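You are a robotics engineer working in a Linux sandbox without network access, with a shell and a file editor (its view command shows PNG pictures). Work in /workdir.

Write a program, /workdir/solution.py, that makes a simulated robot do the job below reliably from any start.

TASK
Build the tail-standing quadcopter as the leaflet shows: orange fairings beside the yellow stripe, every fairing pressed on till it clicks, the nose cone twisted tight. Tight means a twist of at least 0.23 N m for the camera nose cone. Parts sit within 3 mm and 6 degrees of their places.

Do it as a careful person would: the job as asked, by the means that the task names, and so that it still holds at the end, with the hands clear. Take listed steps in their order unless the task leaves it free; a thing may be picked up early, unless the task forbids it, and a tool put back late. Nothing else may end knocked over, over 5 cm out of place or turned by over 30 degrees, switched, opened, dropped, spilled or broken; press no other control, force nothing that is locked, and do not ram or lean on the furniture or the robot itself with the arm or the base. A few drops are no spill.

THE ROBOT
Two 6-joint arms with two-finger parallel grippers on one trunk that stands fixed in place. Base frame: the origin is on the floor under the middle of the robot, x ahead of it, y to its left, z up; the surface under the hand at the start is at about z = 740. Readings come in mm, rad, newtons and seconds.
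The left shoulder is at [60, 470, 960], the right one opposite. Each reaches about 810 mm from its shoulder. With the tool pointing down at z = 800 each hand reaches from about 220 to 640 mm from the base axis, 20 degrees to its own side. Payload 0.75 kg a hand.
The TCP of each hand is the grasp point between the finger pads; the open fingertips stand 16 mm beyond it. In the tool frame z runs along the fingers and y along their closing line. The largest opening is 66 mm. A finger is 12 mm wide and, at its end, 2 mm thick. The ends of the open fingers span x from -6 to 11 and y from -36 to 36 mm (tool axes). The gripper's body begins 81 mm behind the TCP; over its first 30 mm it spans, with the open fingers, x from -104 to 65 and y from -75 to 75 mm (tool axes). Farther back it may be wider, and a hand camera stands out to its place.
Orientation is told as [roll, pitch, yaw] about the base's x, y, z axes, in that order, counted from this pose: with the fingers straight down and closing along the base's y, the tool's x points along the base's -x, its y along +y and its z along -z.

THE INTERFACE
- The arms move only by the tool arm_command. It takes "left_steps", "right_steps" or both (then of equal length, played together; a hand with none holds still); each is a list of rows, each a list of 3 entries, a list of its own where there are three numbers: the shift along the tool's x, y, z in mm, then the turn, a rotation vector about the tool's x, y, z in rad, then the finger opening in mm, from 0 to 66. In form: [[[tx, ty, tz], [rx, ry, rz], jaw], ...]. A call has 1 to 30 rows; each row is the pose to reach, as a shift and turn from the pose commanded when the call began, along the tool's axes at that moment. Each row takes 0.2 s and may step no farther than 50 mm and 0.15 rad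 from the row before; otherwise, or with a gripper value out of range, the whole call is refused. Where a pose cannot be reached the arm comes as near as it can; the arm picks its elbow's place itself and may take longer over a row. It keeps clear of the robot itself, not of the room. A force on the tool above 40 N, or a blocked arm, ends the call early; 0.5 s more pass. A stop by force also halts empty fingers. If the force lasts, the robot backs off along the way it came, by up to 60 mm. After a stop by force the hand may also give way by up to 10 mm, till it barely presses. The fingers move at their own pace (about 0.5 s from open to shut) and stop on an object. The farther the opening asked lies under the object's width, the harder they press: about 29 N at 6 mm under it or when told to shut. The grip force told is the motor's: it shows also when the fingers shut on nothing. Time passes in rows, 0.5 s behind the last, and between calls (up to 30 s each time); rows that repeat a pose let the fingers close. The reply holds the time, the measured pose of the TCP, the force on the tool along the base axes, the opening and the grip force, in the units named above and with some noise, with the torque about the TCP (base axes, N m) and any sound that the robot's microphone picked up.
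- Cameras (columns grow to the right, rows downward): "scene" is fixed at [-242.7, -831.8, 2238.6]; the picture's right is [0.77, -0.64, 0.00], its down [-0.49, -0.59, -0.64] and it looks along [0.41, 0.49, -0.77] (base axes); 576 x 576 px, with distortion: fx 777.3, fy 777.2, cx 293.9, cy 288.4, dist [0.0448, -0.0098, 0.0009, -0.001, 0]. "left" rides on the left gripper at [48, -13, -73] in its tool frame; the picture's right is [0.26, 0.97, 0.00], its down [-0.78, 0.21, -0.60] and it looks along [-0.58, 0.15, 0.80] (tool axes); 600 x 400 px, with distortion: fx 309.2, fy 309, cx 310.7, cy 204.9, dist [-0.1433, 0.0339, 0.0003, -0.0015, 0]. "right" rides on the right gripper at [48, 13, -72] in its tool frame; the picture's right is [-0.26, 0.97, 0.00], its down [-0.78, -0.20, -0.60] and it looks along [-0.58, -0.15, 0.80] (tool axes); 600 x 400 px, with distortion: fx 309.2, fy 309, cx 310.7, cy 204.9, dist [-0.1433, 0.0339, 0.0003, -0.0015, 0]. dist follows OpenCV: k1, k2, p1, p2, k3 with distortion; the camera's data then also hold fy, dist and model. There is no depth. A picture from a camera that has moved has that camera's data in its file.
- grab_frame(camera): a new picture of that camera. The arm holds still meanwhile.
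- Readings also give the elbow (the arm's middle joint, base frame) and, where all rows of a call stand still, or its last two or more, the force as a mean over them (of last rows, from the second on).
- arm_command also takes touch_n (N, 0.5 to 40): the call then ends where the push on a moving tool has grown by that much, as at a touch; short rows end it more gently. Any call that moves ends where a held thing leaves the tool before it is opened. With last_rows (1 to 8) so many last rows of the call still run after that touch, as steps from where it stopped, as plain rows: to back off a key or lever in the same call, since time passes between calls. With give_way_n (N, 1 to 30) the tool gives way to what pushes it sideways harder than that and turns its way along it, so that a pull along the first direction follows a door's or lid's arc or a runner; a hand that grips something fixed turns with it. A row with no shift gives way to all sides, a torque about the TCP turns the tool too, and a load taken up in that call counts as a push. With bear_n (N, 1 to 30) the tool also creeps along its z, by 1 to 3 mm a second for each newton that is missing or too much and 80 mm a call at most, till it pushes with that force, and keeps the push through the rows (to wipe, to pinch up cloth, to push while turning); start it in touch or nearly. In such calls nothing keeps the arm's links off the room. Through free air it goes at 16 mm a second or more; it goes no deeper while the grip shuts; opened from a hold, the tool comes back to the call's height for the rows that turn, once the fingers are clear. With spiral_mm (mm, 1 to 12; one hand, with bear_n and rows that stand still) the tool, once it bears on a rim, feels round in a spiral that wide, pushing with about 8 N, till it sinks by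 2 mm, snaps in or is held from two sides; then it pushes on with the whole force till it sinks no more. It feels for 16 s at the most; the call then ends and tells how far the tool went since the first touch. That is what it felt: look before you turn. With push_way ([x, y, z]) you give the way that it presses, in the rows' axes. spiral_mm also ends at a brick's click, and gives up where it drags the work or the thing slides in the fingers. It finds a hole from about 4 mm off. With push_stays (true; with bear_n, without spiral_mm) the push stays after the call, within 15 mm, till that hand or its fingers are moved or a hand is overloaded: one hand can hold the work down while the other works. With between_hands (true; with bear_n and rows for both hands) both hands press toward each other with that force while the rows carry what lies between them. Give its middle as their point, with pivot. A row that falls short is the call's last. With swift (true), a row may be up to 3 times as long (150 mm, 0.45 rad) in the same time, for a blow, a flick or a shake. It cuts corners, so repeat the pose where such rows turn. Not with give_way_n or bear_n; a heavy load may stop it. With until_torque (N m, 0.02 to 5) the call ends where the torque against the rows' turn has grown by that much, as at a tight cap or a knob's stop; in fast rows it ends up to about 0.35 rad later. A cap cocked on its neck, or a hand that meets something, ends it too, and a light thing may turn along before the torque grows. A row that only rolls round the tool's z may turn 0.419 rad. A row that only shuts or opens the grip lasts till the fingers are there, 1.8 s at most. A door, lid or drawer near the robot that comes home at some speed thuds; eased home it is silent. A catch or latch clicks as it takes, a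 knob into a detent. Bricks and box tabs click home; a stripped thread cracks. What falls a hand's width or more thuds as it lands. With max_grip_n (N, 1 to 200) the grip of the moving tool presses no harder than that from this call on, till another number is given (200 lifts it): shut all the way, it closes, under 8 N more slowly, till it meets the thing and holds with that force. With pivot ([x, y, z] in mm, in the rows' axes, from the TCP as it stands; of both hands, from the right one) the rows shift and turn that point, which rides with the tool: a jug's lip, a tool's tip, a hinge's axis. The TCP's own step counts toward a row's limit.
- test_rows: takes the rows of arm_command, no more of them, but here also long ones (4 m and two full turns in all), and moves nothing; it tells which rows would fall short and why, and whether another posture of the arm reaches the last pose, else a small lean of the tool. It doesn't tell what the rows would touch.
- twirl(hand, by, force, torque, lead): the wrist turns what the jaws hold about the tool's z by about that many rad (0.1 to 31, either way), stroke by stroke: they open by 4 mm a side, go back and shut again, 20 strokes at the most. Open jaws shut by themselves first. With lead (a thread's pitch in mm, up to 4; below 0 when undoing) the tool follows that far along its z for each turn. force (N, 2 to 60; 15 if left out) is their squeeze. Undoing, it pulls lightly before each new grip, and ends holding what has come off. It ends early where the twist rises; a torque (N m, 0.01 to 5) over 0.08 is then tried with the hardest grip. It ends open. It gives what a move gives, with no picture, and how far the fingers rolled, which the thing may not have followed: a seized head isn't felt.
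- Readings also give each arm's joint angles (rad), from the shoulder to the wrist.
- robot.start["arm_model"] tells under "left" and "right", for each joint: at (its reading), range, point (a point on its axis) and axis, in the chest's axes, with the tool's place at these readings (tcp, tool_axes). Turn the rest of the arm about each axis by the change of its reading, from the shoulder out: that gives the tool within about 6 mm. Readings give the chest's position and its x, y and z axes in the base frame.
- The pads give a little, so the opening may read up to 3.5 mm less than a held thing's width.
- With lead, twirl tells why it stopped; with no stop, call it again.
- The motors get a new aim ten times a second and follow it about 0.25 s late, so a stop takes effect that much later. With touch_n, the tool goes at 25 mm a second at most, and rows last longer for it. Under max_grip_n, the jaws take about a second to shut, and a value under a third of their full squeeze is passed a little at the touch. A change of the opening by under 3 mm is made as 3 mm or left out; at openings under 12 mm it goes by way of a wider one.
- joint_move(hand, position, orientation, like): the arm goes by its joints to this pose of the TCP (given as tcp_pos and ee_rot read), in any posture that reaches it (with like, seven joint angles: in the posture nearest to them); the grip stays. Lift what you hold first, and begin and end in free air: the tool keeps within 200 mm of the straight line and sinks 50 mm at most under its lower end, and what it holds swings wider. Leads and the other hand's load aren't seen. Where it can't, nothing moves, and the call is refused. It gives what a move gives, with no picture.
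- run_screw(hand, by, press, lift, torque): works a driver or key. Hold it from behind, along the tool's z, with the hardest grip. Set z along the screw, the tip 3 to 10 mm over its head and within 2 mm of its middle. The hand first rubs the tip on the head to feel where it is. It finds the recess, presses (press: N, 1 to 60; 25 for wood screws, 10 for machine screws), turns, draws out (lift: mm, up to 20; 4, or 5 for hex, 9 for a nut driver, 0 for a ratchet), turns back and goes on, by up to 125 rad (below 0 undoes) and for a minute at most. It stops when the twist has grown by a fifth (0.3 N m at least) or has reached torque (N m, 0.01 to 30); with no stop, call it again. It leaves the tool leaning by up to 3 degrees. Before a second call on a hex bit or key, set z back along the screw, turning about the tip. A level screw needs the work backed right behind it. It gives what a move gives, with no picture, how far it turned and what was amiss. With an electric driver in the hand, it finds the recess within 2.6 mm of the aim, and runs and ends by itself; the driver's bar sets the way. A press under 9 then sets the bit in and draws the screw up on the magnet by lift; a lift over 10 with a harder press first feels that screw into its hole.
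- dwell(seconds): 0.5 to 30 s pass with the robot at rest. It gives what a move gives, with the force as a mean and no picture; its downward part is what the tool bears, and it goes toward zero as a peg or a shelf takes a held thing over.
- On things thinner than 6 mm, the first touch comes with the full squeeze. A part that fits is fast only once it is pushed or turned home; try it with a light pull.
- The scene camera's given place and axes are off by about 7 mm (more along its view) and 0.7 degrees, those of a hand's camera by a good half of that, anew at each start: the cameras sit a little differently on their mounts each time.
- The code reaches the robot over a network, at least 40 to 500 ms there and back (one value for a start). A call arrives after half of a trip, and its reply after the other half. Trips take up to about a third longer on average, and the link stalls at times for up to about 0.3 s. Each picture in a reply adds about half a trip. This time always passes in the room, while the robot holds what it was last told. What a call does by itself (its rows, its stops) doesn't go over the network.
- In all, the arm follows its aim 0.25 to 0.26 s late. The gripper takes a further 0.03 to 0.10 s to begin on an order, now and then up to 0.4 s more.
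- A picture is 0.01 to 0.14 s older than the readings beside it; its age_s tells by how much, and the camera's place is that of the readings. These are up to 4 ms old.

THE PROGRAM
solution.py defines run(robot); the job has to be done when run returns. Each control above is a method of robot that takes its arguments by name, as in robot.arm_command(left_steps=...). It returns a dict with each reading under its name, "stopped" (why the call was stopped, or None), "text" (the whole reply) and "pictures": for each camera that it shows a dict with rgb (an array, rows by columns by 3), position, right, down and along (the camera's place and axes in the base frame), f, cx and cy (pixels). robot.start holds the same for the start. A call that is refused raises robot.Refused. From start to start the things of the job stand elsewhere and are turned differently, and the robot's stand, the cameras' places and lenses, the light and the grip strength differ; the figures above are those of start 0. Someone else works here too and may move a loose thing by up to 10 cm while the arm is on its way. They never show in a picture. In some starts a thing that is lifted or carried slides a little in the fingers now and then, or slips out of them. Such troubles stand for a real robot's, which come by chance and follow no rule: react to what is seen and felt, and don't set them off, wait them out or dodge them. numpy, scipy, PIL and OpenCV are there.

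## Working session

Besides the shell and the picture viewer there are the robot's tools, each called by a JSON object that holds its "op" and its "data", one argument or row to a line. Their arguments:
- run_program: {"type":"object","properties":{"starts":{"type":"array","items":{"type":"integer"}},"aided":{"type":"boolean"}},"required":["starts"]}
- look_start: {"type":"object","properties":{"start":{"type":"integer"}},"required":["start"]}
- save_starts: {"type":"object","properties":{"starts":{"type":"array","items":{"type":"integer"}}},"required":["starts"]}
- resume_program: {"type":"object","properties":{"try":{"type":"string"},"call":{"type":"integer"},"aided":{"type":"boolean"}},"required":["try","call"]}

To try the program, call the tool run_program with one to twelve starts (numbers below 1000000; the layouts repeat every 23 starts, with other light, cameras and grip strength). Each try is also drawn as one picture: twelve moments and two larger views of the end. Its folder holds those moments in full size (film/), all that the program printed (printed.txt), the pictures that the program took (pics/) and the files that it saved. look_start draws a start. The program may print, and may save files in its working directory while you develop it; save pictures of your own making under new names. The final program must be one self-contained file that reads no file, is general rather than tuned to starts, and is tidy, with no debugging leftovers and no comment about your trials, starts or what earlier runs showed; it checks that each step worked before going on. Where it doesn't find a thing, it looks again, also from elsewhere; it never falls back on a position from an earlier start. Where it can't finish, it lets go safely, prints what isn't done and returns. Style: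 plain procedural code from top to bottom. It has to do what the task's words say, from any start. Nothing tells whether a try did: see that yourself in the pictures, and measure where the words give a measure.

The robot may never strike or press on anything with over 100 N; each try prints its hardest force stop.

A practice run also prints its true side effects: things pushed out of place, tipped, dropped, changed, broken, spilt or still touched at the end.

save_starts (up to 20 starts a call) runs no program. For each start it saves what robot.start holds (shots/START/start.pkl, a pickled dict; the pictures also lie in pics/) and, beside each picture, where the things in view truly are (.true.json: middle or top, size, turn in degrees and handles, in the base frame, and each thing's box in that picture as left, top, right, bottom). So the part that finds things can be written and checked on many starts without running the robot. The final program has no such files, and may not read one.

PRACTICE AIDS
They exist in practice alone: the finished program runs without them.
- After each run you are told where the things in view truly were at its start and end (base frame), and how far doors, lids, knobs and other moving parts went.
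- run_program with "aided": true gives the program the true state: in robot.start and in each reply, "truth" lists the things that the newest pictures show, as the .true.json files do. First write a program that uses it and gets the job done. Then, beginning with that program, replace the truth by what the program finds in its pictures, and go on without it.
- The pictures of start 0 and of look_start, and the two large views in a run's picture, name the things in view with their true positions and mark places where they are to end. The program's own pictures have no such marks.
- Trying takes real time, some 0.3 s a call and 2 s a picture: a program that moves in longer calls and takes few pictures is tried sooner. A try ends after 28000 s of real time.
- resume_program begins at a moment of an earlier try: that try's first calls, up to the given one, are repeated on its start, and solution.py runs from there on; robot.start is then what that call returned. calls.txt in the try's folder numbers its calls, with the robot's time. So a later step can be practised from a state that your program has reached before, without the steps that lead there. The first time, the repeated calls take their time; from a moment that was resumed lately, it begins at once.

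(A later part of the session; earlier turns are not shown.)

{"op": "run_program", "data": {
  "starts": [46]
}}

```text
start 46: the program ran to its end; ended at 261 s after 137 calls; force stops 0; side effects: none; picture: runs/027_start46/film.png
truly, at the start (base frame, mm): wing middle [564.0, 131.0, 772.0], turned 19.0 degrees; wing motor middle [451.0, -175.0, 771.0], turned -38.0 degrees; wing middle [473.0, 229.0, 772.0], turned -7.0 degrees; wing motor middle [418.0, -218.0, 771.0], turned -38.0 degrees; wing middle [404.0, 320.0, 772.0], turned -17.0 degrees; wing motor middle [385.0, -260.0, 771.0], turned -38.0 degrees; wing middle [532.0, 406.0, 772.0], turned -8.0 degrees; blue battery middle [682.0, -196.0, 777.0], turned -67.0 degrees; white fairing middle [612.0, -233.0, 761.0], turned 1.0 degrees; white fairing middle [625.0, -387.0, 761.0], turned -30.0 degrees; orange fairing middle [551.0, -174.0, 761.0], turned 14.0 degrees; orange fairing middle [546.0, -271.0, 761.0], turned 6.0 degrees; camera nose cone middle [686.0, -299.0, 778.0], turned -77.0 degrees; striped fuselage middle [525.0, 0.0, 812.0], turned -90.0 degrees; motor stand middle [402.0, -239.0, 759.0], turned -128.0 degrees
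truly, at the end (base frame, mm): wing middle [564.0, 131.0, 772.0], turned 19.0 degrees; wing motor middle [451.0, -175.0, 771.0], turned -38.0 degrees; wing middle [473.0, 229.0, 772.0], turned -7.0 degrees; wing motor middle [418.0, -218.0, 771.0], turned -38.0 degrees; wing middle [404.0, 320.0, 772.0], turned -17.0 degrees; wing motor middle [385.0, -260.0, 771.0], turned -38.0 degrees; wing middle [532.0, 406.0, 772.0], turned -8.0 degrees; blue battery middle [682.0, -196.0, 777.0], turned -67.0 degrees; white fairing middle [612.0, -233.0, 761.0], turned 1.0 degrees; white fairing middle [625.0, -387.0, 761.0], turned -30.0 degrees; orange fairing middle [551.0, -174.0, 761.0], turned 14.0 degrees; orange fairing middle [546.0, -271.0, 761.0], turned 6.0 degrees; camera nose cone middle [686.0, -299.0, 778.0], turned -77.0 degrees; striped fuselage middle [525.0, 0.0, 812.0], turned -90.0 degrees; motor stand middle [402.0, -239.0, 759.0], turned -128.0 degrees
plain 1 dq [0.09 0.19 0.4 0.4 0.4 0.3] sd [0.09 0.25 1.6 0.5 0.5 0.3] t 18.7
plain 2 dq [0.07 0.20 0.3 0.24 0.16 0.24] sd [0.19 0.25 0.7 0.4 0.21 0.6] t 35.6
plain 4 dq [0.06 0.05 0.11 0.21 0.04 0.12] sd [0.11 0.11 0.17 0.4 0.09 0.21] t 58.0
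plain 12 dq [0.05 0.15 0.3 0.3 0.3 0.3] sd [0.06 0.3 0.3 0.4 0.4 0.22] t 103.0
plain 28 dq [0.09 0.21 0.4 0.3 0.4 0.13] sd [0.13 0.6 0.8 0.3 0.6 0.17] t 192.7
touch 2 dq [0.00 0.02 0.04 0.00 0.01 0.01] sd [0.00 0.02 0.03 0.00 0.01 0.01] t 209.9
give 2 dq [0.00 0.00 0.00 0.00 0.00 0.00] sd [0.00 0.00 0.00 0.00 0.00 0.00] t 226.8
swift 2 dq [0.00 0.00 0.00 0.00 0.00 0.00] sd [0.00 0.00 0.00 0.00 0.00 0.00] t 243.9
torque 2 dq [0.00 0.00 0.00 0.00 0.00 0.00] sd [0.00 0.00 0.00 0.00 0.00 0.00] t 260.9
real 206 {'joint_move': 0, 'arm_command': 205}
```

```bash
cd /workdir && cat mk.sh && wc -l src/*.py && cat src/head.py src/arm.py src/calib.py src/hand.py
```

```text
#!/bin/bash
cd /workdir/src; cat head.py vision.py parts.py arm.py calib.py hand.py find.py plan.py watch.py task.py "$@" > ../solution.py; python3 -m py_compile ../solution.py
   252 src/arm.py
    84 src/arm0.py
    96 src/calib.py
    65 src/dbg.py
    13 src/e1.py
    21 src/e10.py
    30 src/e11.py
    28 src/e12.py
    29 src/e13.py
    27 src/e14.py
    21 src/e15.py
    43 src/e16.py
    18 src/e17.py
    20 src/e18.py
    25 src/e19.py
    40 src/e2.py
    39 src/e20.py
     5 src/e21.py
     9 src/e22.py
     8 src/e23.py
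    36 src/e3.py
    18 src/e30.py
     9 src/e4.py
    54 src/e8.py
    52 src/e9.py
   229 src/find.py
    15 src/full.py
    73 src/hand.py
     8 src/head.py
   129 src/parts.py
   340 src/plan.py
   466 src/task.py
   358 src/vision.py
   279 src/watch.py
    37 src/x_base.py
    41 src/x_exp.py
    56 src/x_kin.py
  3073 total
import itertools

import cv2
import numpy as np
from scipy.spatial import ConvexHull
from scipy.spatial.distance import cdist
from scipy.spatial.transform import Rotation



# ---------------------------------------------------------------- the arms and their errors

HANDS = ('left', 'right')
TABLE_HEIGHT = 740.0
DOWN = np.diag([-1.0, 1.0, -1.0])
UPPER_ARM, FOREARM, HAND_LENGTH, ELBOW_OFFSET = 305.85, 300.0, 199.75, 0.19595
JOINT_SIGNS = {'left': np.array([-1, 1, 1, -1, 1, -1]), 'right': np.ones(6)}
JOINT_LOW = np.array([-2.0, -1.6, 0.0, -2.95, 0.12, -2.95])
JOINT_HIGH = np.array([2.0, 1.215, 2.9, 2.95, 2.15, 2.95])
# Per arm: offsets of the six joints, shift and turn of its base, shift and turn of its camera on the mount.
ARM_ERRORS = np.r_[0.025, 0.008, 0.008, 0.06, 0.03, 0.04, [5, 5, 2], [0.007] * 3, [3] * 3, [0.006] * 3]

# How far the joints give, in rad per N m, and how far an aim must lead to move them when they bear no load.
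GIVE = np.array([0.005, 0.003, 0.003, 0.010, 0.008, 0.015])
STICTION = np.array([0.0036, 0.0028, 0.0028, 0.002, 0.002, 0.004])

world = {}
arms = {}


def other(hand):
    return HANDS[1 - HANDS.index(hand)]


def chain(hand, q, errors=np.zeros(18)):
    """Tool pose, joint axes and points on them, for joint readings q and the given errors of the arm."""
    q = q + errors[:6]
    shoulder = arms[hand]['shoulder'] + errors[6:9]
    base = turn(errors[9:12]) @ Rz(q[0])
    forearm = base @ Ry(q[1] + q[2])
    rolled = forearm @ Rz(q[3])
    R = rolled @ Ry(q[4]) @ Rz(q[5])
    elbow = shoulder + base @ Ry(q[1] + ELBOW_OFFSET)[:, 2] * UPPER_ARM
    wrist = elbow + forearm[:, 2] * FOREARM
    axes = np.array([base[:, 2], base[:, 1], base[:, 1], forearm[:, 2], rolled[:, 1], R[:, 2]])
    return pose(wrist + R[:, 2] * HAND_LENGTH, R), axes, np.array([shoulder, shoulder, elbow, wrist, wrist, wrist])


def turn_slopes(axes, points, place):
    """Nudges of a pose at place, one column for a unit turn about each axis."""
    return np.vstack([np.cross(axes, place - points).T, axes.T])


def tool_at(hand, q):
    return chain(hand, q, arms[hand]['errors'])[0]


def tool_pose(hand):
    return tool_at(hand, arms[hand]['q'])


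def camera_mount(hand):
    return nudged(arms[hand]['mount'], arms[hand]['errors'][12:])


def camera_slopes(hand, q, place):
    """Nudges of a pose at place that rides with the camera, one column for each error of the arm."""
    tool, axes, points = chain(hand, q, arms[hand]['errors'])
    eye = (tool @ camera_mount(hand))[:3, 3]
    shifts = np.eye(6)[:, :3]
    return np.hstack([turn_slopes(axes, points, place), shifts, turn_slopes(np.eye(3), points[0], place),
                      shifts @ tool[:3, :3], turn_slopes(tool[:3, :3].T, eye, place)])


def joints_for(hand, T, reach=601.0):
    """Joint readings that put the true tool at T, or None."""
    errors = arms[hand]['errors']
    T = inv(pose(arms[hand]['shoulder'] + errors[6:9], turn(errors[9:12]))) @ T
    wrist = T[:3, 3] - HAND_LENGTH * T[:3, 2]
    span = np.linalg.norm(wrist)
    if not 200 < span < reach:
        return None
    bend = np.arccos((span ** 2 - UPPER_ARM ** 2 - FOREARM ** 2) / (2 * UPPER_ARM * FOREARM))
    rise = np.arctan2(np.hypot(*wrist[:2]), wrist[2]) - np.arctan2(FOREARM * np.sin(bend), UPPER_ARM + FOREARM * np.cos(bend))
    base = np.arctan2(wrist[1], wrist[0])
    M = (Rz(base) @ Ry(rise + bend)).T @ T[:3, :3]
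    q = np.array([base, rise - ELBOW_OFFSET, bend + ELBOW_OFFSET, np.arctan2(M[1, 2], M[0, 2]),
                  np.arccos(np.clip(M[2, 2], -1, 1)), np.arctan2(M[2, 1], -M[2, 0])]) - errors[:6]
    return q if np.all((q > JOINT_LOW) & (q < JOINT_HIGH)) else None


def leaning(heading, lean, roll=0.0):
    """Tool axes with the fingers leaning from the vertical toward the heading."""
    return Rz(heading) @ Ry(-lean) @ DOWN @ Rz(roll)


def read_pose(hand, reply):
    return pose(reply[hand + '_tcp_pos'], Rotation.from_euler('xyz', reply[hand + '_ee_rot']).as_matrix() @ DOWN)


def take_readings(reply):
    """Keep the reply; the coarse joint readings are sharpened by the finer reading of the tool's pose."""
    world['reply'] = reply
    scale = np.repeat([1 / 0.12, 1 / 0.001], 3)
    for hand in HANDS:
        q = np.delete(reply[hand + '_joint angles'], 2) * JOINT_SIGNS[hand]
        T, axes, points = chain(hand, q)
        J = turn_slopes(axes, points, T[:3, 3]) * scale[:, None]
        arms[hand]['q'] = q + np.linalg.solve(J.T @ J + np.eye(6) / 0.0015 ** 2, J.T @ (gap(read_pose(hand, reply), T) * scale))
        arms[hand]['width'] = reply[hand + '_gripper_width']
    return reply


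def begin(robot):
    start = robot.start
    world.clear()
    world.update(robot=robot, sightings=[], things=[], heard='', ready=False)
    world['jig'] = world['first_jig'] = pose((0, 0, TABLE_HEIGHT))
    for hand in HANDS:
        arms[hand] = dict(shoulder=np.round(np.add(start['chest position'], start['arm_model'][hand]['point'][1])),
                          mount=inv(read_pose(hand, start)) @ make_view(start['pictures'][hand])['told'],
                          errors=np.zeros(18), jaw=66.0, held=None, adrift=True)
    take_readings(start)
    for hand in HANDS:
        arms[hand]['aim'] = arms[hand]['q'].copy()


# ---------------------------------------------------------------- moving

def rows_between(hand, first, last, pace):
    """Joint vectors from first to last, so close that each makes a row."""
    for count in itertools.count(1):
        path = [first + (last - first) * k / count for k in range(count + 1)]
        poses = [chain(hand, q)[0] for q in path]
        steps = np.array([gap(b, a) for a, b in zip(poses, poses[1:])])
        longest = max(np.linalg.norm(steps[:, :3], axis=1).max() / pace, np.linalg.norm(steps[:, 3:], axis=1).max() / 0.14)
        if longest <= 1 and np.abs(last - first).max() / count < 0.2:
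            return path[1:]


def play(hand, aims, pace=45.0, hold=0):
    """Lead the arm's aim through these joint vectors. Tells whether all rows ran."""
    arm = arms[hand]
    if arm['adrift']:
        settle(hand)
    path = [q for a, b in zip([arm['aim']] + list(aims), aims) for q in rows_between(hand, a, b, pace)]
    path += path[-1:] * hold
    for first in range(0, len(path), 28):
        part = path[first:first + 28]
        back = inv(chain(hand, arm['aim'])[0])
        steps = [back @ chain(hand, q)[0] for q in part]
        rows = [[S[:3, 3].tolist(), turn_of(S[:3, :3]).tolist(), float(arm['jaw'])] for S in steps]
        reply = take_readings(world['robot'].arm_command(**{hand + '_steps': rows}))
        world['heard'] += reply['text'].partition('heard')[2]
        arm['aim'] = part[-1]
        if reply['stopped'] or 'approached as far as' in reply['text']:
            arm.update(aim=arm['q'] + dead_band(hand, arm['q'])[0], adrift=True)
            return False
    return True


def settle(hand):
    """Make the arm's aim known again after a call that ended early: a move by the joints sets it outright."""
    arm, robot = arms[hand], world['robot']
    arm.update(aim=arm['q'] + dead_band(hand, arm['q'])[0], adrift=False)
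    T = chain(hand, arm['aim'])[0]
    try:
        take_readings(robot.joint_move(hand=hand, position=T[:3, 3].tolist(),
                                       orientation=Rotation.from_matrix(T[:3, :3] @ DOWN).as_euler('xyz').tolist(),
                                       like=np.insert(arm['aim'] * JOINT_SIGNS[hand], 2, 0).tolist()))
    except robot.Refused:
        arm['aim'] = arm['q'].copy()


def dead_band(hand, q):
    """Middle and half width of the range of aims, counted from q, in which sag and friction keep the joints at q."""
    tool, axes, points = chain(hand, q)
    loads = ((7.85, (points[0] + points[2]) / 2, 2), (7.16, (points[2] + points[3]) / 2, 3), (7.06, apply(tool, [-15, 0, -105]), 6))
    torque = sum(-weight / 1000 * turn_slopes(axes, points, place)[2] * (np.arange(6) < joints) for weight, place, joints in loads)
    return -GIVE * torque, STICTION + 0.0015 * np.abs(torque)


def aims_for(hand, path, start):
    """Aims that lead the joints along the path by as much as sag and friction hold them back."""
    aims, at = [], start
    for q in path:
        way = np.sign(q - at) * (np.abs(q - at) > 0.0006)
        middle, half = dead_band(hand, q)
        aims.append(q + middle + way * half)
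        at = np.where(way != 0, q, at)
    return aims


def drive(hand, path, pace=45.0, hold=1):
    return play(hand, aims_for(hand, path, arms[hand]['q']), pace, hold)


def within_reach(hand, T, reach=602.0):
    """T, drawn level toward the shoulder as far as the arm's length demands."""
    wrist = T[:3, 3] - HAND_LENGTH * T[:3, 2] - arms[hand]['shoulder'] - arms[hand]['errors'][6:9]
    excess = np.hypot(*wrist[:2]) - np.sqrt(max(reach ** 2 - wrist[2] ** 2, 0))
    return pose(-max(excess, 0) * unit(wrist * [1, 1, 0])) @ T


def straight(hand, first, last, step=12.0):
    """Joint vectors along the straight way between two tool poses, or None where part of it is out of reach."""
    way = gap(last, first)
    count = int(max(np.linalg.norm(way[:3]) / step, np.linalg.norm(way[3:]) / 0.1)) + 1
    path = [joints_for(hand, within_reach(hand, nudged(first, way * k / count), 603.5), 604.0) for k in range(1, count + 1)]
    return None if any(q is None for q in path) else path


def glide(hand, goal, step=12.0, hold=1):
    path = straight(hand, tool_pose(hand), goal, step)
    return path is not None and drive(hand, path, hold=hold)


def hover(hand, goal, point, tolerance, tries, rise=10.0):
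    """Come down onto the goal over and over, each time allowing for the last miss, till a point of the tool is in its place.

    Every joint arrives moving, and the same way each time, so that its friction acts alike. Tells whether it came near."""
    arm = arms[hand]
    q, over, under = (joints_for(hand, within_reach(hand, raised(goal, height), 604.0), 604.5) for height in (0, rise, -8))
    if joints_for(hand, goal, 604.0) is None or over is None or under is None:
        return False
    back = np.where(under > q, -1, 1) * np.maximum(np.abs(over - q), [0.005, 0.005, 0.006, 0.012, 0.012, 0.012])
    aims = aims_for(hand, [q + share * back for share in (1, 0.6, 0.35, 0.15, 0)], q)
    tool, axes, points = chain(hand, q, arm['errors'])
    J = turn_slopes(axes, points, apply(tool, point))[:3]
    trim = np.zeros(6)
    for k in range(tries):
        if not play(hand, [aim + trim for aim in aims[:1] + aims], hold=2):
            return False
        miss = apply(tool_pose(hand), point) - apply(goal, point)
        if np.hypot(*miss[:2]) < tolerance * (1 + 0.1 * k) and abs(miss[2]) < 1.2:
            break
        trim -= 0.7 * J.T @ np.linalg.solve(J @ J.T + 30.0 ** 2 * np.eye(3), np.clip(miss, -3, 3))
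    note('hover', k + 1, miss)
    return np.linalg.norm(miss) < 4


def ease(hand, shift):
    """Go on by a small shift from where the tool is, keeping the lead that the joints have."""
    arm = arms[hand]
    start = tool_pose(hand)
    path = straight(hand, start, pose(shift) @ start, 2.0)
    return path is not None and play(hand, [q + arm['aim'] - arm['q'] for q in path], hold=1)


def bear(hand, force, point, base, rows=3):
    """Push down on a point of the tool with a force in N, by leading the aim beyond base as far as the joints give."""
    arm = arms[hand]
    tool, axes, points = chain(hand, arm['q'])
    aim = base - GIVE * turn_slopes(axes, points, apply(tool, point))[2] * force / 1000
    return play(hand, [arm['aim'] + (aim - arm['aim']) * (k + 1) / rows for k in range(rows)], hold=2)


def set_jaw(hand, opening):
    arms[hand]['jaw'] = opening
    return play(hand, [arms[hand]['aim']], hold=3)


# ---------------------------------------------------------------- looking, and learning the arms' errors

def look(camera):
    """A new picture, with the camera put where all that has been learned says that it is."""
    view = make_view(world['robot'].grab_frame(camera=camera)['pictures'][camera])
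    view['camera'] = camera
    if camera in HANDS:
        view['q'] = arms[camera]['q'].copy()
        view['T'] = tool_pose(camera) @ camera_mount(camera)
        view['free'] = finger_free(camera, view)
    else:
        view['T'][:3, 3] += world['jig'][:3, 3] - world['first_jig'][:3, 3]
    for hand in HANDS:
        if arms[hand]['held']:
            arms[hand]['held']['T'] = tool_pose(hand) @ arms[hand]['held']['grip']
    return view


def jig_spread(hand, q):
    """Covariance of the jig's pose as this arm's camera will find it."""
    J = sighting_slopes(hand, q)
    return J @ world['spread'] @ J.T + spread_of(0.4, 0.003)


def sighting_slopes(hand, q):
    J = np.zeros((6, 40))
    J[:, 18 * HANDS.index(hand):][:, :18] = camera_slopes(hand, q, world['jig'][:3, 3])
    J[:, 36:] = -np.eye(6)[:, [0, 1, 2, 5]]
    return J


def calibrate():
    """Fit the errors of both arms and the jig's place to all sightings of the jig."""
    prior = np.diag(1 / np.r_[ARM_ERRORS, ARM_ERRORS, 30, 30, 3, 0.2] ** 2)
    before = world['jig']
    for _ in range(3):
        x = np.r_[arms['left']['errors'], arms['right']['errors'], gap(world['jig'], world['first_jig'])[[0, 1, 2, 5]]]
        known, pull = prior.copy(), -prior @ x
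        for hand, q, seen, weight in world['sightings']:
            misfit = gap(tool_at(hand, q) @ camera_mount(hand) @ seen, world['jig'])
            J = sighting_slopes(hand, q)
            trust = weight / (1 + misfit @ weight @ misfit / 60) if len(world['sightings']) > 10 else weight
            known += J.T @ trust @ J
            pull -= J.T @ trust @ misfit
        world['spread'] = np.linalg.inv(known)
        x = x + world['spread'] @ pull
        arms['left']['errors'], arms['right']['errors'] = x[:18], x[18:36]
        world['jig'] = nudged(world['first_jig'], np.r_[x[36:39], 0, 0, x[39]])
    for thing in world['things']:
        thing['T'] = pose((world['jig'] - before)[:3, 3]) @ thing['T']


def likely_poses(view, shape, T, spread, count):
    """Poses drawn from the spread around T and slid across the picture to where the edges fit best."""
    _, points, _, normals = visible_edges(view, shape, T, [(shape, T)])
    pick = np.linspace(0, len(points) - 1, min(len(points), 200)).astype(int)
    points, normals = points[pick], normals[pick]
    middle = apply(T, points.mean(0))
    depth = apply(inv(view['T']), middle)[2]
    steps = np.arange(-10, 11, 2.5)
    shifts = np.stack(np.meshgrid(steps, steps), -1).reshape(-1, 1, 2)
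    trials = []
    for step in np.random.default_rng(len(world['sightings'])).multivariate_normal(np.zeros(6), spread, count):
        score = edge_score(view, pixels_of(view, apply(nudged(T, step), points)) + shifts, normals, 2.5)
        step[:3] += view['T'][:3, :2] @ shifts[score.argmax(), 0] * depth / view['lens']['f']
        trials.append((score.max(), nudged(T, step)))
    return [T for _, T in sorted(trials, key=lambda trial: -trial[0])[:5]]


def sight_jig(view):
    """Find the jig in a hand camera's picture and learn from it. Tells whether it was seen well."""
    hand, jig = view['camera'], world['jig']
    spread = jig_spread(hand, view['q'])
    doubt = np.sqrt(np.trace(spread[:3, :3]))
    starts = [jig] + (likely_poses(view, JIG, jig, 1.5 * spread, int(min(150 * doubt, 4000))) if doubt > 3 else [])
    fit = max((match([view], JIG, T, 4 * spread, (), (6, 5, 4, 3, 2, 1.5), jig) for T in starts), key=lambda fit: fit['count'])
    note('jig', hand, doubt, fit['share'], fit['count'])
    if fit['share'] < 0.55 or fit['count'] < 150:
        return False
    top = np.eye(6)
    top[:3, 3:] = np.cross([0, 0, 110], np.eye(3)).T
    noise = 6 * np.linalg.inv(fit['known'] + np.linalg.inv(spread_of(20, 0.2))) + top @ spread_of(0.2, 0.0008) @ top.T
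    seen = inv(view['T']) @ fit['T']
    world['sightings'].append((hand, view['q'], seen, np.linalg.inv(noise)))
    calibrate()
    view['T'] = world['jig'] @ inv(seen)
    return True


def viewpoint(hand, target, heading, dip, distance, roll=0.0):
    """Tool pose from which the hand's camera looks at the target along the heading, dipping by this angle."""
    axes = Rz(heading) @ Ry(np.pi / 2 + dip) @ Rz(np.pi / 2 + roll)
    camera = pose(target - distance * axes[:, 2], axes @ Rx(-0.2))
    return camera @ inv(camera_mount(hand))


# ---------------------------------------------------------------- the gripper's shape

def finger_shape(side):
    """One finger in tool axes, with the inner face of its tip at y = 0."""
    shape = new_shape()
    sections = ((-1.2, 7.8, 0, 2.4, 16.7), (-13.8, 14.8, 3.3, 16.5, -17), (-20.8, 19, 5.4, 23.5, -35), (-27, 22, 7.5, 26.5, -50))
    blade = [(x, y, z) for x0, x1, y0, y1, z in sections for x in (x0, x1) for y in (y0, y1)]
    knuckle = [(18.3 + 9.6 * np.cos(a), y, -49.7 + 9.6 * np.sin(a)) for a in np.arange(12) * np.pi / 6 for y in (7, 26.5)]
    for corners in (blade, knuckle):
        add_hull(shape, np.array(corners) * [1, side, 1])
    return shape


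FINGERS = {side: finger_shape(side) for side in (-1, 1)}


def fingers_of(hand):
    return [(FINGERS[side], tool_pose(hand) @ pose((0, side * arms[hand]['width'] / 2, 0))) for side in (-1, 1)]


def finger_free(hand, view):
    """The part of a hand camera's picture that its own fingers leave free."""
    doubt = np.sqrt(np.diag(world['spread'])[18 * HANDS.index(hand):][12:15].max())
    return cv2.distanceTransform(1 - cover(view, fingers_of(hand)), cv2.DIST_L2, 3) > 3 + 7 * doubt


FINGER_BALLS = np.array([(x, y, z, r) for xs, y, z, r in (
    ((1, 5.5), 1.5, 14.5, 2.2), ((-1, 3, 7), 3, 9, 3.2), ((-3, 2, 7), 5, 2, 4.5), ((-5, 1, 7), 7.3, -7, 5.8),
    ((-7, 0.5, 8), 10, -17, 7.5), ((-10, 0, 9), 13, -30, 9.5), ((-16, 0, 17), 17, -47, 11.5), ((-8, 11), 17, -65, 14)) for x in xs])
PALM_BALLS = np.array([(x, y, -92, 17) for x in (-3, 11) for y in range(-60, 61, 20)]
                      + [(x, y, -82, 14) for x in (35, 52) for y in (-14, 0, 14)]
                      + [(-83, y, -115, 32) for y in (-8, 8)] + [(-45, 0, -118, 22), (-8, 0, -125, 34), (-5, 0, -160, 38), (0, 0, -200, 42)])


# The room that is wanted around each sphere of the two fingers, the palm and the arm.
MARGINS = np.repeat([6.0, 15.0, 30.0], [2 * len(FINGER_BALLS), len(PALM_BALLS), 12])
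TRUNK = new_shape()
add_hull(TRUNK, list(itertools.product((-300, 200), (-700, 700), (600, 845))))


def balls_of(hand, q, width):
    """Spheres (x, y, z, radius) that cover the gripper and the arm."""
    tool, _, points = chain(hand, q, arms[hand]['errors'])
    finger = FINGER_BALLS + [0, width / 2, 0, 0]
    balls = np.vstack([finger, finger * [1, -1, 1, 1], PALM_BALLS])
    balls[:, :3] = apply(tool, balls[:, :3])
    share = np.linspace(0.15, 1, 6)[:, None]
    links = [np.c_[points[a] + share * (points[b] - points[a]), np.full(6, radius)] for a, b, radius in ((3, 2, 42), (2, 1, 60))]
    return np.vstack([balls] + links)


def balls_in(shape, T):
    """Points at the middles and corners of a body's hulls, as spheres without size."""
    points = np.vstack([np.vstack([corners[::len(corners) // 24 + 1], middle]) for _, middle, _, corners in shape['hulls']])
    return np.c_[apply(T, points), np.zeros(len(points))]


def solids_of(bodies):
    """The planes, middles and radii of the bodies' hulls, in the base frame."""
    hulls = [(planes @ inv(T), apply(T, middle), radius) for shape, T in bodies for planes, middle, radius, _ in shape['hulls']]
    planes, middles, radii = zip(*hulls)
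    return planes, np.array(middles), np.array(radii)


def gaps(balls, solids, enough=30.0):
    """How far each sphere is from the nearest solid, or enough."""
    planes, middles, radii = solids
    least = np.full(len(balls), enough)
    for k in np.flatnonzero((cdist(balls[:, :3], middles) - balls[:, 3:] - radii < enough).any(0)):
        least = np.minimum(least, (balls[:, :3] @ planes[k][:, :3].T + planes[k][:, 3]).max(1) - balls[:, 3])
    return least
```

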